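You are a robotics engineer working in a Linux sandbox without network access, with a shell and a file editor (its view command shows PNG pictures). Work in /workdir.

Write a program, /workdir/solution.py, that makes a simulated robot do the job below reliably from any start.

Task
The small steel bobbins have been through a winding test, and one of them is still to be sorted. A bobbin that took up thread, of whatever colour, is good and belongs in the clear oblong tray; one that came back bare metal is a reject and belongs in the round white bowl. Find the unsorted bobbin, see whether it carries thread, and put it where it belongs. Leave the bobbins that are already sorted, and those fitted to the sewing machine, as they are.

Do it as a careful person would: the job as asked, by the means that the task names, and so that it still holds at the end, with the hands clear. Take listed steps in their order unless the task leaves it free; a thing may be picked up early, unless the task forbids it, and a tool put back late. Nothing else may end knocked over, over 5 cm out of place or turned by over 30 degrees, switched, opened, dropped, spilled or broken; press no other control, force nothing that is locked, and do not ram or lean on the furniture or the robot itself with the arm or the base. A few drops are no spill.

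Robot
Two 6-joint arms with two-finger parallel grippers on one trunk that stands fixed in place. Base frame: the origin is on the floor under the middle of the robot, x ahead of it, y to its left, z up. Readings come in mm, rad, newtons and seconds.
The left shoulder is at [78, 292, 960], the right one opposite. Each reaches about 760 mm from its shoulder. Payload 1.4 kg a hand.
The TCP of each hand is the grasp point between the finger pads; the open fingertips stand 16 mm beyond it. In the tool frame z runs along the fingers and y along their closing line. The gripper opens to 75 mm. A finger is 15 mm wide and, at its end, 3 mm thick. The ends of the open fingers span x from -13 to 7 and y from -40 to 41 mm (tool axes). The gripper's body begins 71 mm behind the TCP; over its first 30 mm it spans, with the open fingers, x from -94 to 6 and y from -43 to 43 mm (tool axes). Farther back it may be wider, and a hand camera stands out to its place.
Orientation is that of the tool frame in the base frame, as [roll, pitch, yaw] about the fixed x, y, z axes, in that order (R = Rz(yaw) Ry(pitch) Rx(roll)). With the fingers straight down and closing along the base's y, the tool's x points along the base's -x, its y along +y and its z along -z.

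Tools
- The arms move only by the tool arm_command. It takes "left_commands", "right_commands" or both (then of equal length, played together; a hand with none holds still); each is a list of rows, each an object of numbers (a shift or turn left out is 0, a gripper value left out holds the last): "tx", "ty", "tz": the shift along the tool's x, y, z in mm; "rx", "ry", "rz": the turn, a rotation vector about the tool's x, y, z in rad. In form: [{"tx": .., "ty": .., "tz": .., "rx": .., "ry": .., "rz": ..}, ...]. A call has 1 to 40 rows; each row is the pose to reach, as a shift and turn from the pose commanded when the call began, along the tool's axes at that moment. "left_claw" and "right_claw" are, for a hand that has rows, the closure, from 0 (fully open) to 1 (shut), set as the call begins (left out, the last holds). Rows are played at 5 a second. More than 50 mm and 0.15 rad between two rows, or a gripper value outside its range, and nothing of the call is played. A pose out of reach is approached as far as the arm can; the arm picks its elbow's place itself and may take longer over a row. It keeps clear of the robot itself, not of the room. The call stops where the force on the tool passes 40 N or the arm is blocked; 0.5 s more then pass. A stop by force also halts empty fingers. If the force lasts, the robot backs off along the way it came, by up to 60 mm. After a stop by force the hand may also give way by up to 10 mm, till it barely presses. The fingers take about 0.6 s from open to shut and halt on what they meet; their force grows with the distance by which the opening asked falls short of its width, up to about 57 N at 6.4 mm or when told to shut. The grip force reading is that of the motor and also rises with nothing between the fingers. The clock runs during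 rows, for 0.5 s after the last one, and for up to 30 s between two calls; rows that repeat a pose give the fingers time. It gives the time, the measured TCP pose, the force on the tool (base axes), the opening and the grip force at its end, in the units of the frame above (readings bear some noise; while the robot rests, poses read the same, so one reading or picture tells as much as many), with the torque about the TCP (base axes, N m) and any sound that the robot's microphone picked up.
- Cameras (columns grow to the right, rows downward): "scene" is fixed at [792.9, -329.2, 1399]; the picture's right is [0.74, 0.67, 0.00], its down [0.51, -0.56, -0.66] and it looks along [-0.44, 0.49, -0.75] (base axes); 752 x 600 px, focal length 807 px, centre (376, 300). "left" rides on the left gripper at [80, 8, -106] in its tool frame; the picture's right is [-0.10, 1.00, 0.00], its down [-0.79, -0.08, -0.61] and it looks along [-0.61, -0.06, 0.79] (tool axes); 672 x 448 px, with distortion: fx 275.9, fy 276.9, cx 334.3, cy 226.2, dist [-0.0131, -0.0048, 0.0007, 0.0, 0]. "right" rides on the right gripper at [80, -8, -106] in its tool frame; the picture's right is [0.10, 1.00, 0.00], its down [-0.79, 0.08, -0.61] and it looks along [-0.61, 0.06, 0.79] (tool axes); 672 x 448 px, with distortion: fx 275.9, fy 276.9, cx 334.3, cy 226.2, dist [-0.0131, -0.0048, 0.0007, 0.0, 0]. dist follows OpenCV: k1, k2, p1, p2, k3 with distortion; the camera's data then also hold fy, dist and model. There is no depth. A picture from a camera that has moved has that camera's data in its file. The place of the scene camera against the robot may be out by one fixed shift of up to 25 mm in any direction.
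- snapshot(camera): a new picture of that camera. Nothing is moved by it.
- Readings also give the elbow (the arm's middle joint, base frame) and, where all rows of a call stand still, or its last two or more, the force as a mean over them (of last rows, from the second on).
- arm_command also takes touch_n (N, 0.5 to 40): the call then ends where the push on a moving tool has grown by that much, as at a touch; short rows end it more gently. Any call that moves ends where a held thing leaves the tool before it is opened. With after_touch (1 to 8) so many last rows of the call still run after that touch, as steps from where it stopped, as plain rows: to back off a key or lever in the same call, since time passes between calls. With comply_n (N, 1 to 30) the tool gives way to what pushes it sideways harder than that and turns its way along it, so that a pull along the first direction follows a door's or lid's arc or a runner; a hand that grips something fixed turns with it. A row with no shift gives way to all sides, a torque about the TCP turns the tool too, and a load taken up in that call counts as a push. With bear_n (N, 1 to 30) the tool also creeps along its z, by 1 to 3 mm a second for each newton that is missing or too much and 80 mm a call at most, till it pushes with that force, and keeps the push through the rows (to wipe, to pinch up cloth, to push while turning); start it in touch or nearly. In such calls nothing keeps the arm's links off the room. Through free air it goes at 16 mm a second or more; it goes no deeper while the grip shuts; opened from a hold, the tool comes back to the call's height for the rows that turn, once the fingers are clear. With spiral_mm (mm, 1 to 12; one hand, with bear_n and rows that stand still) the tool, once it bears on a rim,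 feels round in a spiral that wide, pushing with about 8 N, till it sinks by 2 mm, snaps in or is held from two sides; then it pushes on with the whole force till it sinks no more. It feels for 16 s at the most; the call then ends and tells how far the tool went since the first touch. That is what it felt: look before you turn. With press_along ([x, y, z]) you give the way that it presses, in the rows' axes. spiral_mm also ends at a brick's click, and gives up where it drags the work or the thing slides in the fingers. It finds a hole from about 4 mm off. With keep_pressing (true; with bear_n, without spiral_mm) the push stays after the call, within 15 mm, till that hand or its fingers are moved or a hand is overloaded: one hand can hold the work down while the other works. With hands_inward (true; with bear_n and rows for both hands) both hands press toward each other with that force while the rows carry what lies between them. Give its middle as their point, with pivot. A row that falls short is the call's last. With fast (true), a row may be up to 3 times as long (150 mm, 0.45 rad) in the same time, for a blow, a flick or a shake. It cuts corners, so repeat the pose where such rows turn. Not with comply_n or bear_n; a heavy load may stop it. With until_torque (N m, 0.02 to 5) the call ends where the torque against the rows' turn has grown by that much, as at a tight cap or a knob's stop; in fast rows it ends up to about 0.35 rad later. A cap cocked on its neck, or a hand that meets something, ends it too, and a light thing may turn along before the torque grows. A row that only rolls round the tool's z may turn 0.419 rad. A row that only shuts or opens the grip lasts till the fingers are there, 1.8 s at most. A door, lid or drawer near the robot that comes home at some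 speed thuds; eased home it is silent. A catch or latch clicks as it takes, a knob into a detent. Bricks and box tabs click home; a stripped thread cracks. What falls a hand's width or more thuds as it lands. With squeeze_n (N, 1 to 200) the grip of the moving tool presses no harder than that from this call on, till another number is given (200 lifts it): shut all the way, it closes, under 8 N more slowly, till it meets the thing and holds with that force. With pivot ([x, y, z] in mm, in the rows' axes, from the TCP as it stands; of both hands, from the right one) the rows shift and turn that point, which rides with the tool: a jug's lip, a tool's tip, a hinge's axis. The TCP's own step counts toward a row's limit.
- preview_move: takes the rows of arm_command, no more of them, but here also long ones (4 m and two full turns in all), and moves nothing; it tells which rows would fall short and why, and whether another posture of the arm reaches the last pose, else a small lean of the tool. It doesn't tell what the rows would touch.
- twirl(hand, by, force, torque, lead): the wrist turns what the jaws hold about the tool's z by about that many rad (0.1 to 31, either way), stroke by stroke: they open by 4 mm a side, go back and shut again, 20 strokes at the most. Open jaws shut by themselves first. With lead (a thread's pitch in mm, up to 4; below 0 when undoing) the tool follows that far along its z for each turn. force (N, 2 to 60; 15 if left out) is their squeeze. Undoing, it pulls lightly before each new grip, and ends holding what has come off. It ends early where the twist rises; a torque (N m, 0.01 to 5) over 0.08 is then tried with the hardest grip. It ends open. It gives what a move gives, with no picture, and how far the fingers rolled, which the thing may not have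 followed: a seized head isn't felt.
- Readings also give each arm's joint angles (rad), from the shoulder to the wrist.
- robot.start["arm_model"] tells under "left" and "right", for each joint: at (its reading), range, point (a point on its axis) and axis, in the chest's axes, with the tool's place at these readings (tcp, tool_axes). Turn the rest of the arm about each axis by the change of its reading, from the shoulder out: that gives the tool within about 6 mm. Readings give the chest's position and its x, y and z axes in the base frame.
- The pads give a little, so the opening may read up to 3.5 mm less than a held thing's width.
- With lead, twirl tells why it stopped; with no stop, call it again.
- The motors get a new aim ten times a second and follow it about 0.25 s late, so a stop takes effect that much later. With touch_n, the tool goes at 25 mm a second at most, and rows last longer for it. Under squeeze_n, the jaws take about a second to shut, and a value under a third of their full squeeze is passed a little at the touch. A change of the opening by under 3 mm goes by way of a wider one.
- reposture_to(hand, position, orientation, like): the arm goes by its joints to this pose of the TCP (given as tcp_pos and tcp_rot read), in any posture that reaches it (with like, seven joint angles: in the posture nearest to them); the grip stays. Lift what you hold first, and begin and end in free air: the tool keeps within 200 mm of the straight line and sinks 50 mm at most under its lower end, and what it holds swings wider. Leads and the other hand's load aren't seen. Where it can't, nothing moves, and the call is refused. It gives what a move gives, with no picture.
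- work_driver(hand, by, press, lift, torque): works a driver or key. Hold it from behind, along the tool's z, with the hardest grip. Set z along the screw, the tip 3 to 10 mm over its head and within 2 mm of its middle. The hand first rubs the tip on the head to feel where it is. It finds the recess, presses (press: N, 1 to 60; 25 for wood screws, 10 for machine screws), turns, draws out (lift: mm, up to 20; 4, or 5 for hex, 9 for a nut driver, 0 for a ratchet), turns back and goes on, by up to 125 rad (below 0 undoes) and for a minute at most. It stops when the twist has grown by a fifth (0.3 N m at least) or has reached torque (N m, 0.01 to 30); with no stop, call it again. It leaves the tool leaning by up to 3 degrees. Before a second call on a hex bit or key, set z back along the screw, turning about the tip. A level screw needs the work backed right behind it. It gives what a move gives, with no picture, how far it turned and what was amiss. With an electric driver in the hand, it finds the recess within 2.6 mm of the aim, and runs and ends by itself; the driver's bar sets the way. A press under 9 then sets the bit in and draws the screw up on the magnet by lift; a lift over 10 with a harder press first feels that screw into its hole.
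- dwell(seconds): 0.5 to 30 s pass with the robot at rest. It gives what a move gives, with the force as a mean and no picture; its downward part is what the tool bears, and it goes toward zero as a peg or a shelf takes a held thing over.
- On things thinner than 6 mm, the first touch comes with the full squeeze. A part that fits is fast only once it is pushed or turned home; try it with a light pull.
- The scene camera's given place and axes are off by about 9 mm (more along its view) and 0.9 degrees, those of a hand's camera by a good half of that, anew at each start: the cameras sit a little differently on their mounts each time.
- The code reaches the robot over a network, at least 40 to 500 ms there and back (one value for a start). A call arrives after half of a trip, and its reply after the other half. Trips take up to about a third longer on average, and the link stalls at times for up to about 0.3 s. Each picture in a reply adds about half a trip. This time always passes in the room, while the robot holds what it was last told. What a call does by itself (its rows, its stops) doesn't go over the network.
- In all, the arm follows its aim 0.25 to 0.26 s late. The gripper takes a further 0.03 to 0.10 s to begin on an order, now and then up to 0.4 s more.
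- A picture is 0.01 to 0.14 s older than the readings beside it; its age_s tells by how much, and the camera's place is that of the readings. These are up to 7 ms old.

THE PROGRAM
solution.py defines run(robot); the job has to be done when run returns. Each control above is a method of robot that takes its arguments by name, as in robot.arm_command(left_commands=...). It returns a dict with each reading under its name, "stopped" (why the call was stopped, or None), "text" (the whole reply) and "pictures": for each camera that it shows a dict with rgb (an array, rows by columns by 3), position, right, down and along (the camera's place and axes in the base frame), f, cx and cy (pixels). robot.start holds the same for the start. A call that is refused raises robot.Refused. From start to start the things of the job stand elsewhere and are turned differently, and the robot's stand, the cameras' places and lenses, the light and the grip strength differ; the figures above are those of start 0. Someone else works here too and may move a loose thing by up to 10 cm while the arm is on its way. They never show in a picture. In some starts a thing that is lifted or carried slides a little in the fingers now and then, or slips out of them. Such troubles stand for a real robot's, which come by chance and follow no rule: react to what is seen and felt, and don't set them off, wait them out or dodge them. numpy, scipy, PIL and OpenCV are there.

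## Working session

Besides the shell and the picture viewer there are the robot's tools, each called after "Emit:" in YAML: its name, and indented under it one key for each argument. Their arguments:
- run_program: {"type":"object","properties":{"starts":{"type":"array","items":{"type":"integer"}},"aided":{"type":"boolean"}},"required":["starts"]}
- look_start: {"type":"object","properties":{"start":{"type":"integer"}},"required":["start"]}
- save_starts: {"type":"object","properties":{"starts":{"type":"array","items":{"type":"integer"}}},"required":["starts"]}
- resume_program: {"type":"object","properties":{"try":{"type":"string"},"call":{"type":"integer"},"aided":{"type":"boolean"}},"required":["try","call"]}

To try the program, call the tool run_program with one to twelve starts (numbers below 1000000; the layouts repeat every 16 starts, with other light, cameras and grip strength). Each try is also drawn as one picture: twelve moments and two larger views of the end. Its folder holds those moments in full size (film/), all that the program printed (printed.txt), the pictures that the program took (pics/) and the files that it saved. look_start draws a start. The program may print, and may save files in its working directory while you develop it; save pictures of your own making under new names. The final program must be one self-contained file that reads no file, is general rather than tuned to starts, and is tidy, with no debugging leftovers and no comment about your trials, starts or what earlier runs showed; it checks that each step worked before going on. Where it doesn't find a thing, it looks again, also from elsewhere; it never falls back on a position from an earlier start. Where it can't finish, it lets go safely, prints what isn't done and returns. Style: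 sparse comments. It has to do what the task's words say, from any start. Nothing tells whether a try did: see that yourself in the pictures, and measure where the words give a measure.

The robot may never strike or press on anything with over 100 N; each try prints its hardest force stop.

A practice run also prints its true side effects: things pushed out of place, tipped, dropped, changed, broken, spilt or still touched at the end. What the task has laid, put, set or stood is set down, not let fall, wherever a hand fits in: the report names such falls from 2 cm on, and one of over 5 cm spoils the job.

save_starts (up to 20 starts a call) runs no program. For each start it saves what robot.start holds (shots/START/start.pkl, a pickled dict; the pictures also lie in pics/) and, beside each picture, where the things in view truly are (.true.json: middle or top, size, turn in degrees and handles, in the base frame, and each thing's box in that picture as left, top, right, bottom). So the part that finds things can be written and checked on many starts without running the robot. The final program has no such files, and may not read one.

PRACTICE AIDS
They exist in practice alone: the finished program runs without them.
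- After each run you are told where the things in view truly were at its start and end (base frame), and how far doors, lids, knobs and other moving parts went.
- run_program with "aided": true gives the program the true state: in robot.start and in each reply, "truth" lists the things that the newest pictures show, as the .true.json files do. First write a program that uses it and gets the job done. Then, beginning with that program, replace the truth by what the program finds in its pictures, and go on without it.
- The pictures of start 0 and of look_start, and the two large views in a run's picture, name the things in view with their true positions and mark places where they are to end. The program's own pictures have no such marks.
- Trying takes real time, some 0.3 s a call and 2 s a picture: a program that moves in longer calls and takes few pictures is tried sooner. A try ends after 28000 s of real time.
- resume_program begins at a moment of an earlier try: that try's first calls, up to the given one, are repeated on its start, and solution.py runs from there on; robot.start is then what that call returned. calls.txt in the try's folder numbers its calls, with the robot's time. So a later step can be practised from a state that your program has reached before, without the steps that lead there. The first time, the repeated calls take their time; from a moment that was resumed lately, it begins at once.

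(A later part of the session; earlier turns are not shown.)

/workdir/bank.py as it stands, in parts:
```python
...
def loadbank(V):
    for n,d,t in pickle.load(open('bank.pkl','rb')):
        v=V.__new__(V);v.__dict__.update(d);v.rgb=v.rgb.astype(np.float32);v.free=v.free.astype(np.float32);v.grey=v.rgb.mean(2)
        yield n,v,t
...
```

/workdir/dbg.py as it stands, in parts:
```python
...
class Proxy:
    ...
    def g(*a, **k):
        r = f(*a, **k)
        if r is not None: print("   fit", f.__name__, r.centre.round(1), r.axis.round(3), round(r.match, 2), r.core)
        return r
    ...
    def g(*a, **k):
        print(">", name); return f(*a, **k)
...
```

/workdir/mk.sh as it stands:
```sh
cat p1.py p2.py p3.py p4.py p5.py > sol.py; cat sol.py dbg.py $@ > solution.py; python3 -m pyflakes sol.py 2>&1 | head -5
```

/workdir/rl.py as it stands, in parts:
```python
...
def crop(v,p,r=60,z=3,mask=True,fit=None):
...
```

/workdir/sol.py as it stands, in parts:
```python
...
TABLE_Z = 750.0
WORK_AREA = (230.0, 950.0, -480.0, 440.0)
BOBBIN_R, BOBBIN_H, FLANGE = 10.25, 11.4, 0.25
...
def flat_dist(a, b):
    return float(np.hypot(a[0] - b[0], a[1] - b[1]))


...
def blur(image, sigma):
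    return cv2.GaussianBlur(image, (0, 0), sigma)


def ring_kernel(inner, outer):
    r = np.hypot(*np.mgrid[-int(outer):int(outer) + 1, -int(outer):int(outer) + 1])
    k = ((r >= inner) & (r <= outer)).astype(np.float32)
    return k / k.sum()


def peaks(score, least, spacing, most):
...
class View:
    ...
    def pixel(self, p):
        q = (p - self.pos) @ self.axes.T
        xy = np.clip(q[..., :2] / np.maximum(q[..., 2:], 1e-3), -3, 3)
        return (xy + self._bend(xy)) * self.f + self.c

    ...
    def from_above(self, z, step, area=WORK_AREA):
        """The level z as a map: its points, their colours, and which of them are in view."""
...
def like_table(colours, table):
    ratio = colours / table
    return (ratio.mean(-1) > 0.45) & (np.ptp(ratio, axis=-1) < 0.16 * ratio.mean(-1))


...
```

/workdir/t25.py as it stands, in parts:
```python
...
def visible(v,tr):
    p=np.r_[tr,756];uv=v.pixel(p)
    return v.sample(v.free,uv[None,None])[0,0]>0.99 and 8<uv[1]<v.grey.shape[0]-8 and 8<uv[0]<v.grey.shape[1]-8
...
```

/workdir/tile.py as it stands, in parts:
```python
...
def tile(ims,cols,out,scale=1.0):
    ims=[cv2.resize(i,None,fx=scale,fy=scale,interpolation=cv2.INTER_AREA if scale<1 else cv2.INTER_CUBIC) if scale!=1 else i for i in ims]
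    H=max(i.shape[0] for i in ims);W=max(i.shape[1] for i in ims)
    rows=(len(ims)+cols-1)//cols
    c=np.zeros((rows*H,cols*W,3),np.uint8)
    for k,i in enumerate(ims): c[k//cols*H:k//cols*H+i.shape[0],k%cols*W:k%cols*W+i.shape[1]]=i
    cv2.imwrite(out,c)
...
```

```bash
cd /workdir && cat p5.py
```

```text
class Job:
    def __init__(self, robot):
        self.robot = robot
        self.arms = [Arm(robot, side) for side in ARM_FOOT]
        self.bowl, self.tray, self.goal = Bowl(), Tray(), None
        self.bowl_seen_by, self.origin, self.placed = None, None, None
        self.doubted, self.tried, self.searched_twice = [], [], False

    def scene(self):
        return View(self.robot.snapshot(camera="scene")["pictures"]["scene"])

    def other(self, arm):
        return next(a for a in self.arms if a is not arm)

    def lookouts(self, arms=None):
        """Ever more pictures of the table: from the fixed camera with the arms aside, then from the hands."""
        for arm in self.arms:
            arm.park()
        yield self.scene()
        for arm in arms or self.arms:
            for x, y, height, tilt in LOOKOUTS:
                point = np.array([x, y * np.sign(ARM_FOOT[arm.side][1]), TABLE_Z + height])
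                arm.move(point, stance(arm.side, point, tilt))
                yield arm.look()
            arm.park()

    def seek(self, vessel, views, arms=None):
        if not any(vessel.find(view) for view in itertools.chain(views, self.lookouts(arms))):
            raise Hopeless(f"the {vessel.name} was not found")

    def loose_bobbin(self, view, near=None, least=FAR_MATCH):
        """The likeliest bobbin in the picture that stands alone on the table, or None."""
        best, best_score = None, 0.0
        for point, clutter in small_things(view, WORK_AREA if near is None else area_around(near, 190)):
            if min(flat_dist(point, foot) for foot in ARM_FOOT.values()) > 760:
                continue
            fit = examine(view, point)
            if fit.match < 0.6 and clutter < 0.2 and fit.stands_clear():
                fit = max(fit, examine_on_rims(view, point), key=lambda f: f.match)
            match = fit.match - 0.25 * sum(flat_dist(point, p) < 25 for p in self.doubted)
            if match > least and fit.stands_clear() and match - clutter > best_score:
                bowl = Bowl()
                if not (bowl.find(view, point) and bowl.covers(on_level(view, point, bowl.floor()[2]))):
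                    best, best_score = fit, match - clutter
            if best_score > 0.65:
                break
        return best

    def seek_bobbin(self, views):
        for view in views:
            fit = self.loose_bobbin(view)
            if fit:
                return on_level(view, fit.centre, TABLE_Z + foot_depth(fit.axis)), fit.axis
        return None

    def reaches(self, arm, vessel):
        """Whether this is the hand to set the bobbin down in the vessel."""
        own, others = [plan_release(a.side, vessel.floor())[0] for a in (arm, self.other(arm))]
        return own <= EASY_TILT + 3 or own <= min(others, vessel.most_tilt)

    def choose(self, centre, axis):
        """The arm and tool axes for the grasp, if possible of a hand that also reaches the vessel."""
        vessel, options = self.goal or self.bowl, []
        tried = [rot for point, rot in self.tried if flat_dist(point, centre) < 25]
        for arm in self.arms:
            direct, tilt = self.reaches(arm, vessel), plan_release(arm.side, vessel.floor())[0]
            liked_tilt = min(tilt, EASY_TILT) if direct else LEAST_TILT
            plan = plan_grasp(arm.side, centre, axis, self.bowl, liked_tilt, tried)
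            if plan:
                options.append((plan[0] + (0.3 * tilt if direct else RELAY_COST), arm, plan[1]))
        if not options:
            raise Setback("no hand gets at the bobbin")
        return min(options, key=lambda option: option[0])[1:]

    def survey(self, arm, vessel, height=70.0):
        """A picture from above the vessel that shows it, or None."""
        rot = stance(arm.side, vessel.floor(), LEAST_TILT)
        self.other(arm).park()
        arm.rise(100)
        above = np.r_[vessel.floor()[:2], TABLE_Z + self.bowl.height + height]
        arm.go(arm.within_reach(above, rot, EASY_STRETCH), rot, opening=WIDE if arm.load is None else None)
        view = arm.look()
        return view if vessel.find(view, vessel.centre) else None

    def home_in(self, centre, axis):
        """Brings a hand above the bobbin, and follows it if it has been moved."""
        for _ in range(5):
            arm, rot = self.choose(centre, axis)
            self.other(arm).park()
            arm.rise(100)
            above = grasp_tcp(centre, axis, rot) + 105 * rot[:, 2] / rot[2, 2]
            arm.go(arm.within_reach(above, rot), rot, opening=WIDE)
            view = arm.look()
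            fit = self.loose_bobbin(view, centre, CLOSE_MATCH)
            if fit is None:
                raise Setback("no bobbin under the hand")
            was, centre, axis = centre, fit.centre, fit.axis
            if self.bowl.find(view, self.bowl.centre):
                self.bowl_seen_by = arm
            elif self.bowl_seen_by is not arm and flat_dist(self.bowl.centre, centre) < 230:
                self.bowl_seen_by = arm
                self.survey(arm, self.bowl)
                continue
            best, rot = self.choose(centre, axis)
            if best is arm and flat_dist(was, centre) < 45:
                return arm, rot, fit
        raise Setback("the bobbin does not stay put")

    @staticmethod
    def track(arm, last):
        fit = examine(arm.look(), last.centre, last.axis, CLOSE_RANGES, 9.0)
        if fit.match < max(FAINT_MATCH, np.linalg.norm(fit.centre - last.centre) / 28):
            raise Setback("the bobbin is no longer where it was")
        return fit

    def approach(self, centre, axis):
        """Lowers an open hand to just above the bobbin; gives the arm and two close looks."""
        self.doubted.append(centre)
        arm, rot, fit = self.home_in(centre, axis)
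        self.doubted.pop()
        self.tried.append((fit.centre, rot))
        arm.go(grasp_tcp(fit.centre, fit.axis, rot) + 55 * UP, rot)
        upper = self.track(arm, fit)
        arm.grip(NARROW)
        arm.settle(grasp_tcp(upper.centre, upper.axis, arm.attitude) + 20 * UP, within=4.0)
        return arm, [upper, self.track(arm, upper)]

    def judge(self, arm, fits):
        """Settles where the bobbin belongs; tells whether the hand may go on to grasp it."""
        evidence = sum(map(thread_evidence, fits))
        vessel = None if abs(evidence) < 0.3 else self.tray if evidence > 0 else self.bowl
        if self.origin is not None:
            if vessel not in (None, self.goal):
                self.doubted += [fits[-1].centre] * 3
                raise Setback("that is another bobbin")
        elif vessel is None:
            raise Setback("it is not plain whether the bobbin carries thread")
        elif vessel is self.bowl:
            self.goal = vessel
        elif self.goal is not vessel:
            arm.rise(120)
            self.prepare_tray(fits[-1].centre)
            return False
        return True

    def prepare_tray(self, bobbin):
        self.seek(self.tray, [self.scene()])
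        arm = min(self.arms, key=lambda a: flat_dist(ARM_FOOT[a.side], self.tray.centre))
        view = self.survey(arm, self.tray, 90) or self.survey(arm, self.tray, 140)
        if view is None or not self.tray.choose_place(view):
            raise Setback("no free place shows in the tray")
        if self.tray.covers(bobbin):
            self.doubted += [bobbin] * 3
            raise Setback("that bobbin is sorted already")
        if not self.reaches(arm, self.tray):
            raise Hopeless("the bobbin carries thread, but the tray is out of reach")
        self.goal = self.tray

    def grasp(self, arm, fit):
        for slack in (2.5, 2.5, 3.0, 4.0):
            arm.go(grasp_tcp(fit.centre, fit.axis, arm.attitude), stride=8.0)
            fit = self.track(arm, fit)
            miss = grasp_tcp(fit.centre, fit.axis, arm.rot) - arm.pos
            if max(abs(miss @ ahead_of(arm.rot)), abs(miss @ arm.rot[:, 1]) / 2, -miss[2]) < slack:
                break
            if miss[2] > 0:
                arm.go(arm.pos + miss + 8 * UP)
        else:
            raise Setback("the fingers do not come round the bobbin")
        self.origin = fit.centre - foot_depth(fit.axis) * UP
        load = (fit.centre - arm.pos) @ arm.rot * [1, 0, 1], fit.axis @ arm.rot
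        arm.grip(0.0)
        if not LEAST_HELD < arm.opening < 2 * BOBBIN_R + 4:
            raise Setback("the fingers missed the bobbin")
        arm.load, self.tried = load, []
        arm.go(arm.within_reach(arm.over(self.origin, arm.attitude, CARRY), arm.attitude), stride=12.0)

    def relay(self, arm):
        """Sets the bobbin down on a free spot between the arms, for the other hand to take."""
        bowl = self.bowl.centre
        spots = [np.array([x, y, self.origin[2]]) for x in (460, 490, 520) for y in range(-60, 91, 30)]
        spots = [s for s in spots if flat_dist(s, bowl) > 125]
        spots.sort(key=lambda s: flat_dist(s, arm.pos) + 3 * max(170 - flat_dist(s, bowl), 0) + 3 * abs(s[1]))
        least_tilt = arm.tilt() - 8
        for spot in spots[:6]:
            rot = plan_release(arm.side, spot, least_tilt=least_tilt)[1]
            arm.go(arm.over(spot, rot, CARRY), rot, stride=20.0)
            view = arm.look()
            self.bowl.find(view, self.bowl.centre)
            room = self.bowl.gap(hand_balls(arm.over(spot, rot), rot, NARROW), spot[2]) > 15
            if room and clear_table(view, spot, 28):
                arm.set_down(spot)
                return
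        raise Setback("no free spot between the arms")

    def deliver(self, arm):
        """Sets the bobbin down in its vessel; tells whether this hand reached it."""
        vessel, least_tilt, close = self.goal, arm.tilt() - 8, False
        for _ in range(8):
            if not self.reaches(arm, vessel):
                if not self.reaches(self.other(arm), vessel):
                    raise Hopeless(f"the {vessel.name} is out of reach")
                return False
            floor = vessel.floor()
            rot = plan_release(arm.side, floor, vessel.centre, least_tilt)[1]
            if close:
                arm.go(arm.over(floor, rot, self.bowl.height + 3), rot, stride=20.0)
            else:
                arm.rise(CARRY + 15)
                arm.go(arm.over(np.r_[floor[:2], self.origin[2]], rot, CARRY), rot, stride=20.0)
            if not vessel.find(arm.look(), vessel.centre):
                if not close and not self.survey(arm, vessel):
                    self.seek(vessel, [self.scene()], [arm])
                close = False
                continue
            shift = flat_dist(floor, vessel.floor())
            if close and shift < 10:
                if vessel is self.tray and self.bowl.gap(hand_balls(arm.pos, rot, LOOSE), floor[2] + 40) < 5:
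                    raise Hopeless("the bowl bars the way to the tray")
                self.placed = arm.set_down(vessel.floor())
                return True
            close = shift < 40
        raise Setback(f"the {vessel.name} does not stay put")

    def arrived(self, arm):
        """Looks into the vessel for the bobbin: where it was let go, then all over its floor."""
        vessel, point, self.placed = self.goal, self.placed, None
        if point is not None:
            view = arm.look()
            fit = examine(view, point, vessel.axis, CLOSE_RANGES, 9.0)
            if fit.match > FAINT_MATCH and vessel.find(view, vessel.centre) and vessel.covers(fit.centre):
                return True
        if not self.reaches(arm, vessel):
            arm = self.other(arm)
        for height in (60, 90, 45):
            view = self.survey(arm, vessel, height)
            if view:
                point = vessel.floor() + BOBBIN_H / 2 * vessel.axis
                if (examine(view, point, vessel.axis, CLOSE_RANGES, 22.0).match > FAR_MATCH
                        or examine_on_rims(view, point + 5 * UP, (1.0,), 22.0).match > CLOSE_MATCH):
                    return True
        return False

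    def attempt(self, views):
        """One pass from looking to letting go; tells whether the bobbin is where it belongs."""
        bobbin = self.seek_bobbin(views)
        if bobbin is None and self.origin is not None and self.arrived(self.lowest()):
            return True
        bobbin = bobbin or self.seek_bobbin(self.lookouts())
        if bobbin is None:
            if not self.doubted or self.searched_twice:
                raise Hopeless("the unsorted bobbin was not found")
            self.doubted, self.searched_twice = [], True
            return False
        arm, fits = self.approach(*bobbin)
        if not self.judge(arm, fits):
            return False
        self.grasp(arm, fits[-1])
        if self.deliver(arm):
            return self.arrived(arm)
        self.relay(arm)
        return False

    def lowest(self):
        return min(self.arms, key=lambda a: a.pos[2])

    def fresh_views(self):
        arm = self.lowest()
        arm.rise(120)
        yield arm.look()
        yield self.scene()

    def let_go(self):
        """Puts a held bobbin back where it was taken from, and lifts the open hands off the table."""
        for arm in self.arms:
            for _ in range(3):
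                try:
                    if arm.load is not None:
                        rot = plan_release(arm.side, self.origin)[1]
                        arm.rise(CARRY + 15)
                        arm.go(arm.over(self.origin, rot, CARRY), rot, stride=20.0)
                        arm.set_down(self.origin)
                    if arm.opening < LOOSE - 3:
                        arm.grip(LOOSE)
                    arm.rise(120)
                    break
                except Setback as setback:
                    print("While letting go:", setback)

    def work(self):
        views = [View(self.robot.start["pictures"]["scene"])]
        self.seek(self.bowl, views)
        for _ in range(ROUNDS):
            try:
                if self.attempt(views):
                    return
            except Setback as setback:
                print("Looking again:", setback)
                self.let_go()
            views = self.fresh_views()
        raise Hopeless("the bobbin could not be put away")


def run(robot):
    job = Job(robot)
    try:
        job.work()
        print(f"Done: the bobbin is in the {job.goal.name}.")
    except (Hopeless, Setback) as problem:
        print("Not done:", problem)
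        job.let_go()
    for arm in job.arms:
        try:
            arm.park()
        except Setback as setback:
            print(f"The {arm.side} hand is not parked:", setback)
```

```bash
cd /workdir && cat dbg.py xbody.py mkx.py bank.py rl.py && cat t25.py t26.py t13.py
```

```text
import pickle, time
_run = run
class Proxy:
    def __init__(s, robot):
        s._r = robot; s.start = robot.start; s.Refused = robot.Refused; s.n = 0
    def snapshot(s, camera):
        r = s._r.snapshot(camera=camera); s.n += 1
        print(f"  #{s.n} snap {camera}")
        return r
    def arm_command(s, **k):
        r = s._r.arm_command(**k); s.n += 1
        h = 'left' if 'left_commands' in k else 'right'
        extra = [f"{a}: {r[a]}" for a in r if not a.startswith(('left_', 'right_', 'chest', 'left joints', 'right joints')) and a not in ('text', 't', 'stopped', 'pictures', 'truth')]
        print(f"  #{s.n} {h[0]} t{r['t']} pos{r[h+'_tcp_pos']} F{r[h+'_force']} o{r[h+'_opening']}", r['stopped'] or '', *extra, 'OUT OF REACH' if 'out of reach' in r['text'] else '', end='')
        return r
    def __getattr__(s, a): return getattr(s._r, a)
def _look(f):
    def g(*a, **k):
        r = f(*a, **k)
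        if r is not None: print("   fit", f.__name__, r.centre.round(1), r.axis.round(3), round(r.match, 2), r.core)
        return r
    return g
Job.track = staticmethod(_look(Job.track)); Job.loose_bobbin = _look(Job.loose_bobbin)
_mv = Arm.move
def _move(s, pos, *a, **k):
    try: return _mv(s, pos, *a, **k)
    finally: print(" err", (s.pos - pos).round(1), "tilt", round(s.tilt()))
Arm.move = _move
_gr = Arm.grip
def _grip(s, o):
    try: return _gr(s, o)
    finally: print(" grip", o)
Arm.grip = _grip
_ex = examine
def examine(view, point, axis=UP, ranges=WIDE_RANGES, slack=7.0):
    f = _ex(view, point, axis, ranges, slack)
    if ranges is CLOSE_RANGES: print("      close", (f.centre - point).round(1), round(f.match, 2))
    return f
_fd = Vessel.find
def _find(s, *a, **k):
    r = _fd(s, *a, **k)
    print("   find", s.name, *((s.centre.round(1), s.axis[:2].round(2), s.floor().round(1)) if r else ('-',)))
    return r
Vessel.find = _find
_te = thread_evidence
def thread_evidence(fit):
    e = _te(fit); print("   evidence", round(e, 2)); return e
def _say(cls, name):
    f = getattr(cls, name)
    def g(*a, **k):
        print(">", name); return f(*a, **k)
    setattr(cls, name, g)
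for _n in ("grasp", "deliver", "relay", "arrived", "let_go", "prepare_tray"): _say(Job, _n)
_say(Arm, "set_down")
def run(robot):
    import io, contextlib, traceback
    buf = io.StringIO()
    with contextlib.redirect_stdout(buf):
        try: _run(Proxy(robot))
        except Exception: print("CRASH", traceback.format_exc())
    open("full.txt", "w").write(buf.getvalue())
    print(" | ".join(l for l in buf.getvalue().splitlines() if l.startswith(("Look", "Done", "Not", "CRASH", "The ", "While"))))
_run2 = run
def run(robot):
    global thread_evidence
    key = np.r_[robot.start['left_tcp_pos'][:2], robot.start['pictures']['scene']['position']]
    var, things = TAB[min(TAB, key=lambda k: np.abs(key - k).sum())]
    print("VARIANT", var)
    done = []
    def drop(arm):
        load, arm.load = arm.load, None
        arm.grip(30.0); arm.grip(0.0); arm.load = load
        arm.go(arm.pos)
    if 'wound' in var:
        te = thread_evidence
        thread_evidence = lambda f: abs(te(f))
    if var in ('thimble', 'marking chalk', 'chalk'):
        sb = Job.seek_bobbin
        def fake(s, views):
            if not done:
                done.append(1); return np.array(things['thimble' if var == 'thimble' else 'marking chalk'], float), UP
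            return sb(s, views)
        Job.seek_bobbin = fake
    if var == 'rims':
        global plan_grasp
        pg = plan_grasp
        def plan_grasp(side, centre, axis, bowl, liked, tried):
            if done: return pg(side, centre, axis, bowl, liked, tried)
            return (0 if side == 'left' else 999), stance(side, centre, 46)
    if var == 'noscene':
        sc = View.__init__
        def blind(s, pic):
            sc(s, pic)
            if s.rgb.shape[1] != 672: s.free[:] = 0
        View.__init__ = blind
    if var in ('slip', 'rims', 'slipbowl', 'sliprim'):
        dl = Job.deliver
        def fake(s, arm):
            if not done:
                done.append(1)
                if var == 'slip':
                    arm.go(np.r_[0.6 * arm.pos[:2] + 0.4 * s.bowl.centre[:2], arm.pos[2]]); drop(arm)
                if var in ('slipbowl', 'sliprim'):
                    fl = s.bowl.floor(); rot = plan_release(arm.side, fl, least_tilt=32)[1]
                    arm.go(arm.over(np.r_[fl[:2], s.origin[2]], rot, CARRY), rot); s.bowl.find(arm.look(), s.bowl.centre)
                    fl = s.bowl.floor() + [0, 30 if var == 'slipbowl' else 52, 0]
                    arm.go(arm.over(np.r_[fl[:2], s.origin[2]], rot, CARRY), rot); drop(arm)
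                if var == 'rims':
                    spot = np.array([340, 0.6 * s.origin[1] + 40, s.origin[2]])
                    rot = stance(arm.side, spot, -22)
                    arm.go(arm.over(spot, rot, 70), rot)
                    arm.set_down(spot)
                    raise Setback("put on its rims")
            return dl(s, arm)
        Job.deliver = fake
    _run2(robot)
import sys,os
from mont import load
from tr import truth
tab={}
for a in sys.argv[1:]:
    i,v=a.split(':');i=int(i)
    T=truth(i)
    tab[tuple(round(x) for x in load(i)['left_tcp_pos'][:2])+tuple(round(x) for x in load(i)['pictures']['scene']['position'])]=(v,{k:t.get('centre') for k,t in T.items() if k in('thimble','marking chalk')})
open('x.py','w').write("\nTAB="+repr(tab)+"\n"+open('xbody.py').read())
os.system('sh mk.sh x.py 2>/dev/null >/dev/null')
from rl import *
from mont import load
from tr import truth
def bank():
    out=[]
    for run,lo,hi,tr,step in(('015_start1',20,999,(564,30),1),('014_start1',20,52,(565,43),1),('015_start12',26,999,(457,-99),2),('014_start2',74,999,None,4),('015_start2',97,999,None,3),('015_start2',13,62,(450,-66),1),('015_start16',24,999,None,1),('015_start8',0,8,(481,141),1),('014_start2',13,38,(429,-9),1)):
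        k=0
        for n,cam,a,v,after in views(run):
            if lo<=n<=hi and (a is None or a.pos[2]>835):
                if k%step==0: out.append((f'{run}#{n}{cam[0]}',v,tr))
                k+=1
    class R: pass
    for i in range(76):
        r=R();r.start=load(i);tr=truth(i)['empty bobbin']['centre'][:2]
        out.append((f's{i}s',View(r.start['pictures']['scene']),tr))
        if i%4==3:
            for c in('left','right'): out.append((f's{i}{c[0]}',Arm(r,c).look(r.start['pictures'][c]),tr))
    for _,v,_ in out: v.rgb=v.rgb.astype(np.uint8);v.free=v.free.astype(np.uint8);del v.grey
    return [(n,v.__dict__,t) for n,v,t in out]
def loadbank(V):
    for n,d,t in pickle.load(open('bank.pkl','rb')):
        v=V.__new__(V);v.__dict__.update(d);v.rgb=v.rgb.astype(np.float32);v.free=v.free.astype(np.float32);v.grey=v.rgb.mean(2)
        yield n,v,t
if __name__=='__main__':
    b=bank();print(len(b));pickle.dump(b,open('bank.pkl','wb'))
"""replay helper: views of a run with tcp pose and opening"""
import cv2,json,glob,re,pickle,sys
exec(open('sol.py').read())
from tile import tile
S0=pickle.load(open('shots/0/start.pkl','rb'))
def mount(side):
    p=S0['pictures'][side];R=Rotation.from_euler('xyz',S0[side+'_tcp_rot']).as_matrix()
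    return (np.array(p['position'])-S0[side+'_tcp_pos'])@R, np.array([p['right'],p['down'],p['along']])@R
def views(run):
    files=[f for f in sorted(glob.glob(f'runs/{run}/pics/*.png'))]
    log=open(f'runs/{run}/full.txt').read().splitlines()
    op={'left':75.,'right':75.};snaps=[];since=[]
    for k,l in enumerate(log):
        m=re.match(r'\s+#(\d+) ([lr]) t.* o(-?[\d.]+)',l)
        if m: op['left' if m[2]=='l' else 'right']=float(m[3])
        m=re.match(r'\s+#(\d+) snap (\w+)',l)
        if m: snaps.append((int(m[1]),m[2],op.get(m[2]),log[k+1:k+3]))
    seq=[(0,f.split('_')[-1][:-4],75.,[]) for f in files[:3]]+snaps
    arms={}
    for s in ('left','right'):
        a=Arm.__new__(Arm);a.side=s;a.camera_offsets=[];a.load=None;arms[s]=a
    for f,(n,cam,o,after) in zip(files,seq):
        assert cam in f,(f,cam)
        pic=json.load(open(f[:-4]+'.json'));pic['rgb']=cv2.imread(f)[:,:,::-1].copy()
        if cam=='scene': yield n,cam,None,View(pic),after;continue
        a=arms[cam];t,A=mount(cam)
        a.rot=np.array([pic['right'],pic['down'],pic['along']]).T@A;a.pos=np.array(pic['position'])-a.rot@t;a.opening=o
        yield n,cam,copy.copy(a),a.look(pic),after
def crop(v,p,r=60,z=3,mask=True,fit=None):
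    im=v.rgb.astype(np.uint8)[:,:,::-1].copy()
    if mask: im[...,0]=np.where(v.free>0,im[...,0],160)
    uv=v.pixel(p);c=np.round(uv)
    im=cv2.resize(cv2.getRectSubPix(im,(2*r+1,2*r+1),tuple(c)),None,fx=z,fy=z,interpolation=cv2.INTER_CUBIC)
    if fit:
        a,b=across(fit.axis);t=np.linspace(0,2*np.pi,24)
        for h in(-1,1):
            for q in v.pixel(fit.centre+h*5.5*fit.axis+BOBBIN_R*(np.outer(np.cos(t),a)+np.outer(np.sin(t),b))):
                cv2.circle(im,tuple(((q-c+r+.5)*z).astype(int).tolist()),1,(0,255,0),-1)
    return im
from bank import *
def dark_spots(view, area, step=1.5, size=27, w=0.7):
    points, colours, seen = view.from_above(TABLE_Z + BOBBIN_H / 2, step, area)
    if seen.sum() < 500:
        return []
    shade = blur(np.log(colours.min(2) + 20), 1.0)
    shade[~seen] = np.median(shade[seen])
    ground = cv2.morphologyEx(shade, cv2.MORPH_CLOSE, (ring_kernel(0, size/2 / step) > 0).astype(np.uint8))
    odd = np.clip((ground - shade - 0.05) / 0.5, 0, 1) * seen
    inside = cv2.filter2D(odd, -1, ring_kernel(0, 10 / step))
    around = cv2.filter2D(odd, -1, ring_kernel(20 / step, 34 / step))
    plain = cv2.filter2D((like_table(colours, view.table) | ~seen).astype(np.float32), -1, ring_kernel(20 / step, 45 / step))
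    score = (inside - w * around) * plain * (plain>0.5)
    return [(points[k],float(score[k]),float(plain[k])) for k in peaks(score, 0.1, 20 / step, 8)]
def visible(v,tr):
    p=np.r_[tr,756];uv=v.pixel(p)
    return v.sample(v.free,uv[None,None])[0,0]>0.99 and 8<uv[1]<v.grey.shape[0]-8 and 8<uv[0]<v.grey.shape[1]-8
if __name__=='__main__':
  B=list(loadbank(View))
  for label,fn in (('old',lambda v:small_things(v,WORK_AREA)),('new27',lambda v:dark_spots(v,WORK_AREA)),('new35',lambda v:dark_spots(v,WORK_AREA,size=35)),('new35w1.5',lambda v:dark_spots(v,WORK_AREA,size=35,w=1.5))):
    ranks={}
    for n,v,tr in B:
        if tr is None or not visible(v,tr): continue
        c=fn(v);lim=60 if n[-1]=='s' else 35
        r=[k for k,x in enumerate(c) if flat_dist(x[0],tr)<lim]
        ranks.setdefault(r[0] if r else -1,[]).append(n)
    print(label,{k:len(x) if len(x)>14 else x for k,x in sorted(ranks.items())})
from t25 import *
B=list(loadbank(View));ims=[]
for n,v,tr in B:
    if tr is None or not visible(v,tr): continue
    lim=60 if n[-1]=='s' else 35
    a,b=[[k for k,x in enumerate(c) if flat_dist(x[0],tr)<lim] for c in (small_things(v,WORK_AREA),dark_spots(v,WORK_AREA,size=35,w=1.5))]
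    if not a or not b:
        im=crop(v,np.r_[tr,750],r=50,z=2);cv2.putText(im,f'{n[-12:]} {a[:1]}{b[:1]}',(2,14),0,.45,(0,0,255),1);ims.append(im)
tile(ims,8,'v/t.png')
import cv2,sys,json,time,pickle
cv2.setNumThreads(1)
exec(open('sol.py').read())
from mont import load
from tr import truth
from multiprocessing import Pool
class R: pass
def one(i):
    r=R();r.start=load(i);j=Job(r);T=truth(i);out=[]
    b=np.array(T['empty bobbin']['centre']);w=np.array(T['bead bowl']['centre'])
    for c in ['scene']:
        t=time.time()
        v=View(r.start['pictures'][c]) if c=='scene' else j.arms[c=='right'].look(r.start['pictures'][c])
        f=j.loose_bobbin(v);bo=Bowl();ok=bo.find(v)
        out.append((i,c,c in T['empty bobbin']['seen'],f and round(flat_dist(on_level(v,f.centre,756),b)),f and round(f.match,2),c in T['bead bowl']['seen'],round(flat_dist(bo.centre,w)) if ok else None,time.time()-t, (bo.centre-w-[0,0,20]).round() if ok else None))
    return out
if __name__=='__main__':
    ids=[int(a) for a in sys.argv[1:]] or range(76)
    o=[x for y in Pool(2).map(one,ids) for x in y]
    pickle.dump(o,open('o13.pkl','wb'))
    for c in ['scene']:
        q=[x for x in o if x[1]==c]
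        print(c,'bobbin missed',[x[0] for x in q if x[2] and x[3] is None],'wrong',[(x[0],x[3],x[4]) for x in q if x[3] is not None and x[3]>60])
        print('   bowl missed',[x[0] for x in q if x[5] and x[6] is None],'wrong',[(x[0],x[6],x[8]) for x in q if x[6] is not None and x[6]>45],'time',np.mean([x[7] for x in q]).round(1),np.max([x[7] for x in q]).round(1))
        print('   matches',sorted(x[4] for x in q if x[4])[:12])
```

```bash
cd /workdir && ls runs && ls runs/015_start2 runs/015_start2/pics | head -100 && cat runs/015_start2/full.txt | cut -c1-200 | head -150
```

```text
002_start0
003_start0
007_start0
008_start1
008_start11
008_start15
008_start3
008_start5
008_start7
009_start18
009_start20
009_start22
009_start24
009_start25
009_start26
009_start28
009_start29
009_start30
009_start32
010_start29
011_start22
011_start26
011_start29
011_start35
012_start17
012_start34
012_start36
012_start40
012_start45
013_start0
013_start22
013_start35
014_start1
014_start16
014_start2
014_start4
014_start6
014_start9
015_start1
015_start12
015_start16
015_start2
015_start8
015_start9
runs/015_start2:
calls.txt
film
film.png
full.txt
pics
printed.txt
solution.py

runs/015_start2/pics:
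000_left.json
000_left.png
000_right.json
000_right.png
000_scene.json
000_scene.png
004_right.json
004_right.png
007_right.json
007_right.png
009_right.json
009_right.png
015_left.json
015_left.png
017_left.json
017_left.png
021_left.json
021_left.png
024_scene.json
024_scene.png
028_scene.json
028_scene.png
031_left.json
031_left.png
034_left.json
034_left.png
037_left.json
037_left.png
038_left.json
038_left.png
039_scene.json
039_scene.png
042_scene.json
042_scene.png
045_left.json
045_left.png
046_left.json
046_left.png
048_left.json
048_left.png
050_left.json
050_left.png
052_scene.json
052_scene.png
055_scene.json
055_scene.png
058_left.json
058_left.png
061_left.json
061_left.png
063_left.json
063_left.png
069_left.json
069_left.png
071_left.json
071_left.png
073_left.json
073_left.png
076_left.json
076_left.png
077_scene.json
077_scene.png
081_scene.json
081_scene.png
083_left.json
083_left.png
086_left.json
086_left.png
088_left.json
088_left.png
093_left.json
093_left.png
095_left.json
095_left.png
098_left.json
098_left.png
100_left.json
100_left.png
106_left.json
106_left.png
108_left.json
108_left.png
121_left.json
121_left.png
124_left.json
124_left.png
127_left.json
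127_left.png
129_left.json
129_left.png
   find bowl [ 476.2 -158.3  781.5] [-0.    0.03] [ 476.2 -159.6  744.5]
   find bowl [ 476.3 -158.4  781.7] [-0.    0.03] [ 476.3 -159.6  744.7]
   fit loose_bobbin [423.9  -5.9 739.7] [-0.033  0.015  0.999] 0.82 3.45
  #1 l t9.8 pos[266.2, 360.4, 971.8] F[-2.3, -2.5, -2.4] o75.1   err [-3.8  0.4  1.8] tilt 5
  #2 r t12.8 pos[403.2, -48.3, 871.0] F[-1.6, -1.4, 1.4] o74.9   err [ 2.4 -3.5 -3.5] tilt 22
  #3 snap right
   find bowl [ 481.4 -155.1  789.7] [0.02 0.02] [ 480.7 -155.8  752.7]
   fit loose_bobbin [430.1  -5.2 752.1] [0.002 0.015 1.   ] 0.88 3.45
   find bowl [ 481.4 -155.1  789.7] [0.02 0.02] [ 480.7 -155.8  752.7]
  #4 r t30.7 pos[428.1, -5.0, 823.0] F[-4.5, -2.8, 1.9] o74.9   err [-0.   1.7  2.2] tilt 22
  #5 snap right
      close [ -0.8 -11.6   2.8] 0.04
Looking again: the bobbin is no longer where it was
> let_go
  #6 r t33.0 pos[429.2, -3.8, 868.8] F[-0.2, 0.6, -0.3] o74.9   err [ 1.1  1.2 -1.2] tilt 22
  #7 snap right
   find bowl -
   fit loose_bobbin [449.6 -71.6 754.4] [-0.001 -0.006  1.   ] 0.79 3.45
  #8 r t36.1 pos[428.3, -3.5, 879.5] F[0.0, -0.6, -2.1] o74.9   err [-0.9  0.3 -0.5] tilt 22
  #9 r t39.9 pos[270.3, -363.5, 974.2] F[-0.3, 2.1, -1.5] o74.9   err [ 0.3 -3.5  4.2] tilt 5
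  #10 l t44.5 pos[404.3, 0.8, 873.7] F[-3.3, 3.3, 0.2] o75.1   err [-1.4  1.6 -0.4] tilt 36
  #11 snap left
   find bowl [ 486.9 -152.2  768.8] [ 0.02 -0.03] [ 486.  -151.1  731.8]
   fit loose_bobbin [450.7 -65.3 739.7] [ 0.053 -0.054  0.997] 0.79 3.45
   find bowl [ 486.8 -152.1  768.9] [ 0.02 -0.03] [ 485.9 -151.   731.9]
  #12 l t48.4 pos[447.1, -64.4, 807.7] F[-2.8, 3.7, 0.9] o75.1   err [ 1.3 -3.7 -0.4] tilt 36
  #13 snap left
      close [-0.  -3.5  7. ] 0.83
   fit track [450.7 -68.8 746.7] [ 0.032 -0.047  0.998] 0.83 3.45
  #14 l t51.9 pos[447.2, -64.6, 807.8] F[-2.1, 2.6, 1.3] o42.0   grip 42.0
  #15 l t53.3 pos[446.9, -65.1, 778.3] F[0.0, 0.3, 1.6] o42.0   err [ 1.1 -0.9 -1.7] tilt 36
  #16 snap left
      close [ 0.8 -1.2  0.3] 0.75
   fit track [451.5 -70.  747. ] [ 0.03  -0.042  0.999] 0.75 3.45
   evidence -0.8
   evidence -0.66
  #17 l t58.3 pos[448.6, -65.4, 866.8] F[-0.2, 0.7, -2.0] o42.0   err [ 1.7 -0.3 -3.2] tilt 36
> prepare_tray
  #18 snap scene
   find tray -
  #19 l t67.2 pos[446.8, -63.1, 879.2] F[0.4, 0.0, -1.7] o42.0   err [-1.8  2.3 -0.8] tilt 36
  #20 l t71.4 pos[268.9, 362.5, 972.4] F[-1.8, -0.9, -2.2] o42.0   err [-1.1  2.5  2.4] tilt 5
  #21 snap scene
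   find tray -
  #22 l t82.1 pos[400.2, 200.8, 938.4] F[-1.7, 1.3, 0.1] o42.0   err [ 0.2  0.8 -1.6] tilt 15
  #23 snap left
   find tray -
  #24 l t92.6 pos[401.0, 20.1, 941.4] F[-4.6, 4.4, -1.9] o42.0   err [1.  0.1 1.4] tilt 15
  #25 snap left
   find tray [733.8 160.4 756.2] [-0.07  0.07] [734.3 159.9 750.2]
  #26 l t106.1 pos[585.3, 188.2, 875.8] F[-2.0, 0.3, -1.0] o75.1   err [ 0.8 -2.9 -5.2] tilt 22
  #27 snap left
   find tray [731.5 146.9 749. ] [-0.03 -0.07] [731.7 147.3 743. ]
  #28 snap left
  #29 snap scene
  #30 l t136.6 pos[274.4, 364.0, 973.6] F[3.3, -0.3, 1.0] o75.1   err [4.4 4.  3.6] tilt 5
  #31 snap scene
   find bowl [ 476.3 -158.4  781.7] [-0.    0.03] [ 476.4 -159.5  744.7]
   fit loose_bobbin [441.  -70.7 739.3] [-0.03   0.023  0.999] 0.68 3.45
  #32 l t153.5 pos[423.5, -3.1, 877.0] F[-0.2, 1.2, 0.2] o75.1   err [-7.3 -1.9  2.9] tilt 36
  #33 snap left
Looking again: no bobbin under the hand
> let_go
  #34 snap left
   find bowl -
   fit loose_bobbin [ 716.3 -286.7  780. ] [ 0.011 -0.042  0.999] 0.54 8.4
Looking again: no hand gets at the bobbin
> let_go
  #35 snap left
   find bowl -
   fit loose_bobbin [ 744.1 -310.3  772.6] [-0.073 -0.034  0.997] 0.53 8.4
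Looking again: no hand gets at the bobbin
> let_go
  #36 snap left
  #37 snap scene
  #38 l t213.5 pos[268.6, 359.4, 971.1] F[-2.7, -1.4, -1.1] o75.1   err [-1.4 -0.6  1.1] tilt 5
  #39 snap scene
  #40 l t227.6 pos[399.9, 198.8, 939.1] F[-2.5, 1.4, -0.8] o75.1   err [-0.1 -1.2 -0.9] tilt 15
  #41 snap left
   find bowl [ 481.2 -154.7  759.7] [ 0.05 -0.02] [ 479.4 -153.8  722.7]
   fit loose_bobbin [440.5 -55.3 742.3] [ 0.033 -0.017  0.999] 0.69 3.45
  #42 l t242.1 pos[371.2, 10.9, 878.0] F[-0.1, 0.6, 2.2] o75.1   err [-1.4 -4.   3.9] tilt 36
  #43 snap left
   find bowl [ 489.9 -149.5  768.3] [-0.   -0.03] [ 489.9 -148.2  731.3]
   fit loose_bobbin [453.5 -63.2 738.2] [ 0.031 -0.05   0.998] 0.83 3.45
   find bowl [ 489.7 -149.3  768.4] [-0.   -0.03] [ 489.7 -148.   731.4]
  #44 l t254.3 pos[453.8, -58.1, 804.6] F[-4.8, 3.8, 1.1] o75.1   err [ 2.3 -1.3 -1.9] tilt 36
  #45 snap left
      close [-3.9  0.9 11.6] 0.73
   fit track [449.5 -62.3 749.8] [ 0.034 -0.071  0.997] 0.73 3.45
  #46 l t257.9 pos[454.9, -58.7, 804.3] F[-3.2, 2.5, 0.9] o42.4   grip 42.0
  #47 l t259.3 pos[445.8, -54.0, 778.9] F[0.0, -0.3, 2.4] o42.4   err [-1.7  1.9 -4.2] tilt 36
  #48 l t260.5 pos[445.4, -53.6, 778.8] F[3.6, -3.1, -2.3] o42.4   err [-2.1  2.3 -4.3] tilt 36
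  #49 l t261.7 pos[447.6, -55.7, 780.9] F[-0.3, -0.3, -1.7] o42.4   err [ 0.1  0.2 -2.2] tilt 36
  #50 snap left
      close [ 0.5 -5.2 -2.4] 0.44
   fit track [450.  -67.6 747.4] [ 0.029 -0.057  0.998] 0.44 3.45
   evidence -0.22
   evidence -0.24
> grasp
  #51 l t268.0 pos[449.4, -61.1, 762.8] F[-2.2, 2.8, 2.1] o42.4   err [1.4 0.1 2. ] tilt 36
  #52 snap left
      close [-0.2 -2.4 -0.5] 0.4
   fit track [449.8 -69.9 746.9] [ 0.031 -0.053  0.998] 0.4 3.45
  #53 l t270.5 pos[447.7, -62.3, 759.8] F[-3.8, 3.9, 1.3] o42.4   err [-0.1  1.2 -0.4] tilt 36
  #54 snap left
      close [ -7.1 -10.1   6.1] 0.12
Looking again: the bobbin is no longer where it was
> let_go
  #55 l t273.7 pos[449.0, -63.1, 868.8] F[0.8, -0.4, -2.1] o42.4   err [ 1.3 -0.8 -1.2] tilt 36
  #56 snap left
  #57 snap scene
  #58 l t300.0 pos[448.1, -63.3, 880.2] F[0.9, -0.5, -2.1] o42.4   err [-0.9 -0.2  0.2] tilt 36
  #59 l t305.2 pos[269.8, 358.6, 973.1] F[-2.5, -1.6, -2.4] o42.4   err [-0.2 -1.4  3.1] tilt 5
  #60 snap scene
  #61 l t318.1 pos[399.6, 198.3, 937.1] F[0.5, 0.6, 0.7] o42.4   err [-0.4 -1.7 -2.9] tilt 15
  #62 snap left
   find bowl [ 480.7 -154.1  760.9] [ 0.04 -0.03] [ 479.2 -152.9  724. ]
   fit loose_bobbin [443.9 -63.1 735.5] [ 0.044 -0.032  0.999] 0.75 3.45
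  #63 l t324.8 pos[369.1, 13.1, 876.6] F[0.4, 0.1, 2.2] o75.1   err [-3.5 -1.4  2.5] tilt 36
  #64 snap left
   find bowl [ 489.  -149.1  768.3] [ 0.   -0.03] [ 488.9 -147.9  731.3]
   fit loose_bobbin [453.7 -63.7 737.6] [ 0.035 -0.048  0.998] 0.84 3.45
   find bowl [ 489.1 -149.4  768.2] [ 0.   -0.03] [ 489.  -148.2  731.2]
  #65 l t336.0 pos[455.0, -56.8, 804.4] F[-5.6, 3.6, -0.1] o75.1   err [-0.2  0.3 -1.5] tilt 36
  #66 snap left
      close [-2.5  2.  13.3] 0.69
   fit track [451.2 -61.7 750.8] [ 0.035 -0.083  0.996] 0.69 3.45
  #67 l t339.7 pos[455.1, -57.3, 804.8] F[-3.4, 1.9, 0.8] o41.9   grip 42.0
  #68 l t341.1 pos[449.7, -51.8, 780.2] F[0.8, -1.2, 2.1] o41.9   err [-2.9  3.3 -4. ] tilt 36
  #69 l t342.3 pos[452.3, -54.9, 781.8] F[-4.0, 2.6, 0.7] o41.9   err [-0.3  0.2 -2.4] tilt 36
  #70 snap left
      close [ 0.1 -1.8 -0.6] 0.69
   fit track [451.2 -63.5 750.2] [ 0.024 -0.073  0.997] 0.69 3.45
   evidence -0.75
   evidence -0.9
> grasp
  #71 l t349.0 pos[450.1, -54.5, 761.8] F[-3.4, 2.3, 1.6] o41.9   err [-2.6  2.5 -1.8] tilt 36
  #72 snap left
      close [-0.7 -3.7 -1.5] 0.68
   fit track [450.6 -67.2 748.7] [ 0.028 -0.062  0.998] 0.68 3.45
  #73 l t351.1 pos[451.9, -57.9, 768.1] F[0.8, 0.1, -2.0] o41.9   err [-0.3  2.9 -2. ] tilt 36
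  #74 l t352.3 pos[456.0, -63.3, 767.5] F[-2.5, 1.7, 2.9] o41.9   err [ 3.9 -2.6  5.4] tilt 36
  #75 snap left
      close [-0.2  0.9  0.8] 0.7
   fit track [450.4 -66.3 749.5] [ 0.031 -0.073  0.997] 0.7 3.45
  #76 l t354.7 pos[451.3, -59.6, 761.7] F[0.3, 0.4, 2.7] o41.9   err [-0.6  0.1 -1.2] tilt 36
  #77 snap left
      close [-0.2 -1.6 -0.8] 0.67
   fit track [450.2 -67.8 748.7] [ 0.03  -0.058  0.998] 0.67 3.45
```

```bash
cd /workdir && export OMP_NUM_THREADS=1 OPENBLAS_NUM_THREADS=1 && sh mk.sh >/dev/null 2>&1; cat > t27.py <<'EOF'
from t25 import *
def corners(view, area, step=1.5, knee=0.03, w=1.0, R=12, pw=1):
    points, colours, seen = view.from_above(TABLE_Z + BOBBIN_H / 2, step, area)
    if seen.sum() < 500:
        return []
    gx, gy = np.gradient(blur(np.log(colours + 20), 0.7), axis=(0, 1))
    inner = cv2.erode(seen.astype(np.uint8), np.ones((5, 5)))
    even, odd, power = [g.mean(2) for g in (gx * gx - gy * gy, 2 * gx * gy, gx * gx + gy * gy)]
    even, odd, power = [cv2.filter2D(g * inner / (power + knee ** 2), -1, ring_kernel(0, R / step)) for g in (even, odd, power)]
    detail = power - np.hypot(even, odd)
    around = cv2.filter2D(detail, -1, ring_kernel(30 / step, 45 / step))
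    plain = cv2.filter2D((like_table(colours, view.table) | ~seen).astype(np.float32), -1, ring_kernel(20 / step, 45 / step))
    score = (detail - w * around) * plain ** pw * (plain > 0.4) * seen
    return [(points[k], float(score[k]), float(plain[k]), float(around[k])) for k in peaks(score, 0.05, 20 / step, 8)]
if __name__=='__main__':
  B=[b for b in loadbank(View) if b[2] is not None and visible(b[1],b[2])]
  print(len(B))
  for kw in (dict(),dict(knee=.06),dict(knee=.1),dict(knee=.06,w=2),dict(knee=.06,w=3),dict(knee=.06,w=2,pw=2)):
    ranks={}
    for n,v,tr in B:
        c=corners(v,WORK_AREA,**kw);lim=60 if n[-1]=='s' else 35
        r=[k for k,x in enumerate(c) if flat_dist(x[0],tr)<lim]
        ranks.setdefault(r[0] if r else -1,[]).append(n)
    print(kw,{k:len(x) for k,x in sorted(ranks.items())}, ranks.get(-1))
EOF
time python3 t27.py
```

```text
211
{} {-1: 18, 0: 173, 1: 6, 2: 4, 3: 2, 4: 2, 5: 1, 6: 3, 7: 2} ['015_start1#22l', '015_start1#23l', '015_start1#58l', '015_start1#89r', '015_start1#91r', '015_start1#92r', '015_start1#131r', '015_start12#26r', '015_start12#28r', '015_start12#44r', '015_start12#76r', '015_start2#23l', '015_start2#41l', '015_start2#62l', 's3r', 's19r', 's55r', 's67r']
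{'knee': 0.06} {-1: 21, 0: 179, 1: 6, 2: 1, 5: 1, 6: 2, 7: 1} ['015_start1#23l', '015_start1#58l', '015_start1#80l', '015_start1#89r', '015_start1#91r', '015_start1#92r', '015_start1#108l', '015_start1#111l', '015_start1#131r', '015_start1#132r', '015_start12#26r', '015_start12#28r', '015_start12#44r', '015_start12#76r', '015_start2#23l', '015_start2#41l', '015_start2#62l', 's3r', 's19r', 's55r', 's67r']
{'knee': 0.1} {-1: 19, 0: 180, 1: 9, 2: 1, 6: 1, 7: 1} ['015_start1#58l', '015_start1#80l', '015_start1#89r', '015_start1#91r', '015_start1#92r', '015_start1#108l', '015_start1#109l', '015_start1#111l', '015_start1#112l', '015_start1#131r', '015_start1#132r', '015_start12#26r', '015_start12#28r', '015_start12#44r', '015_start12#76r', 's3r', 's19r', 's55r', 's67r']
{'knee': 0.06, 'w': 2} {-1: 17, 0: 181, 1: 4, 2: 1, 4: 3, 5: 2, 6: 2, 7: 1} ['015_start1#58l', '015_start1#89r', '015_start1#91r', '015_start1#92r', '015_start1#131r', '015_start1#132r', '015_start12#26r', '015_start12#28r', '015_start12#44r', '015_start12#76r', '015_start2#23l', '015_start2#41l', '015_start2#62l', 's3r', 's19r', 's55r', 's67r']
{'knee': 0.06, 'w': 3} {-1: 16, 0: 180, 1: 4, 2: 2, 3: 3, 4: 1, 5: 3, 7: 2} ['015_start1#89r', '015_start1#91r', '015_start1#92r', '015_start1#131r', '015_start1#132r', '015_start12#26r', '015_start12#28r', '015_start12#44r', '015_start12#76r', '015_start2#23l', '015_start2#41l', '015_start2#62l', 's3r', 's19r', 's55r', 's67r']
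{'knee': 0.06, 'w': 2, 'pw': 2} {-1: 16, 0: 179, 1: 4, 2: 1, 3: 1, 4: 1, 5: 3, 6: 4, 7: 2} ['015_start1#89r', '015_start1#91r', '015_start1#92r', '015_start1#131r', '015_start1#132r', '015_start12#26r', '015_start12#28r', '015_start12#44r', '015_start12#76r', '015_start2#23l', '015_start2#41l', '015_start2#62l', 's3r', 's19r', 's55r', 's67r']
real	5m31.417s
user	5m34.419s
sys	0m5.096s
```

```bash
cd /workdir && export OMP_NUM_THREADS=1 OPENBLAS_NUM_THREADS=1 && cat > t28.py <<'EOF'
from t27 import *
cv2.setNumThreads(1)
ims=[]
for n,v,tr in loadbank(View):
    if tr is None or not visible(v,tr): continue
    lim=60 if n[-1]=='s' else 35
    c=corners(v,WORK_AREA,knee=.08,w=2.5)
    a=[k for k,x in enumerate(c) if flat_dist(x[0],tr)<lim]
    if not a or a[0]>0:
        p=np.r_[tr,750]
        im=crop(v,p,r=50,z=2);cv2.putText(im,f'{n[-12:]} {a[:1]}',(2,14),0,.45,(0,0,255),1)
        for k,x in enumerate(c):
            q=(v.pixel(x[0])-np.round(v.pixel(p))+50.5)*2
            cv2.circle(im,(int(q[0]),int(q[1])),2,(0,255,0),-1);cv2.putText(im,f'{k}:{x[1]:.2f}',(int(q[0])+10,int(q[1])+20),0,.45,(0,160,0),1)
        ims.append(im)
tile(ims,7,'v/t.png')
EOF
time python3 t28.py
```

```text
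real	1m2.167s
user	0m56.598s
sys	0m5.370s
```

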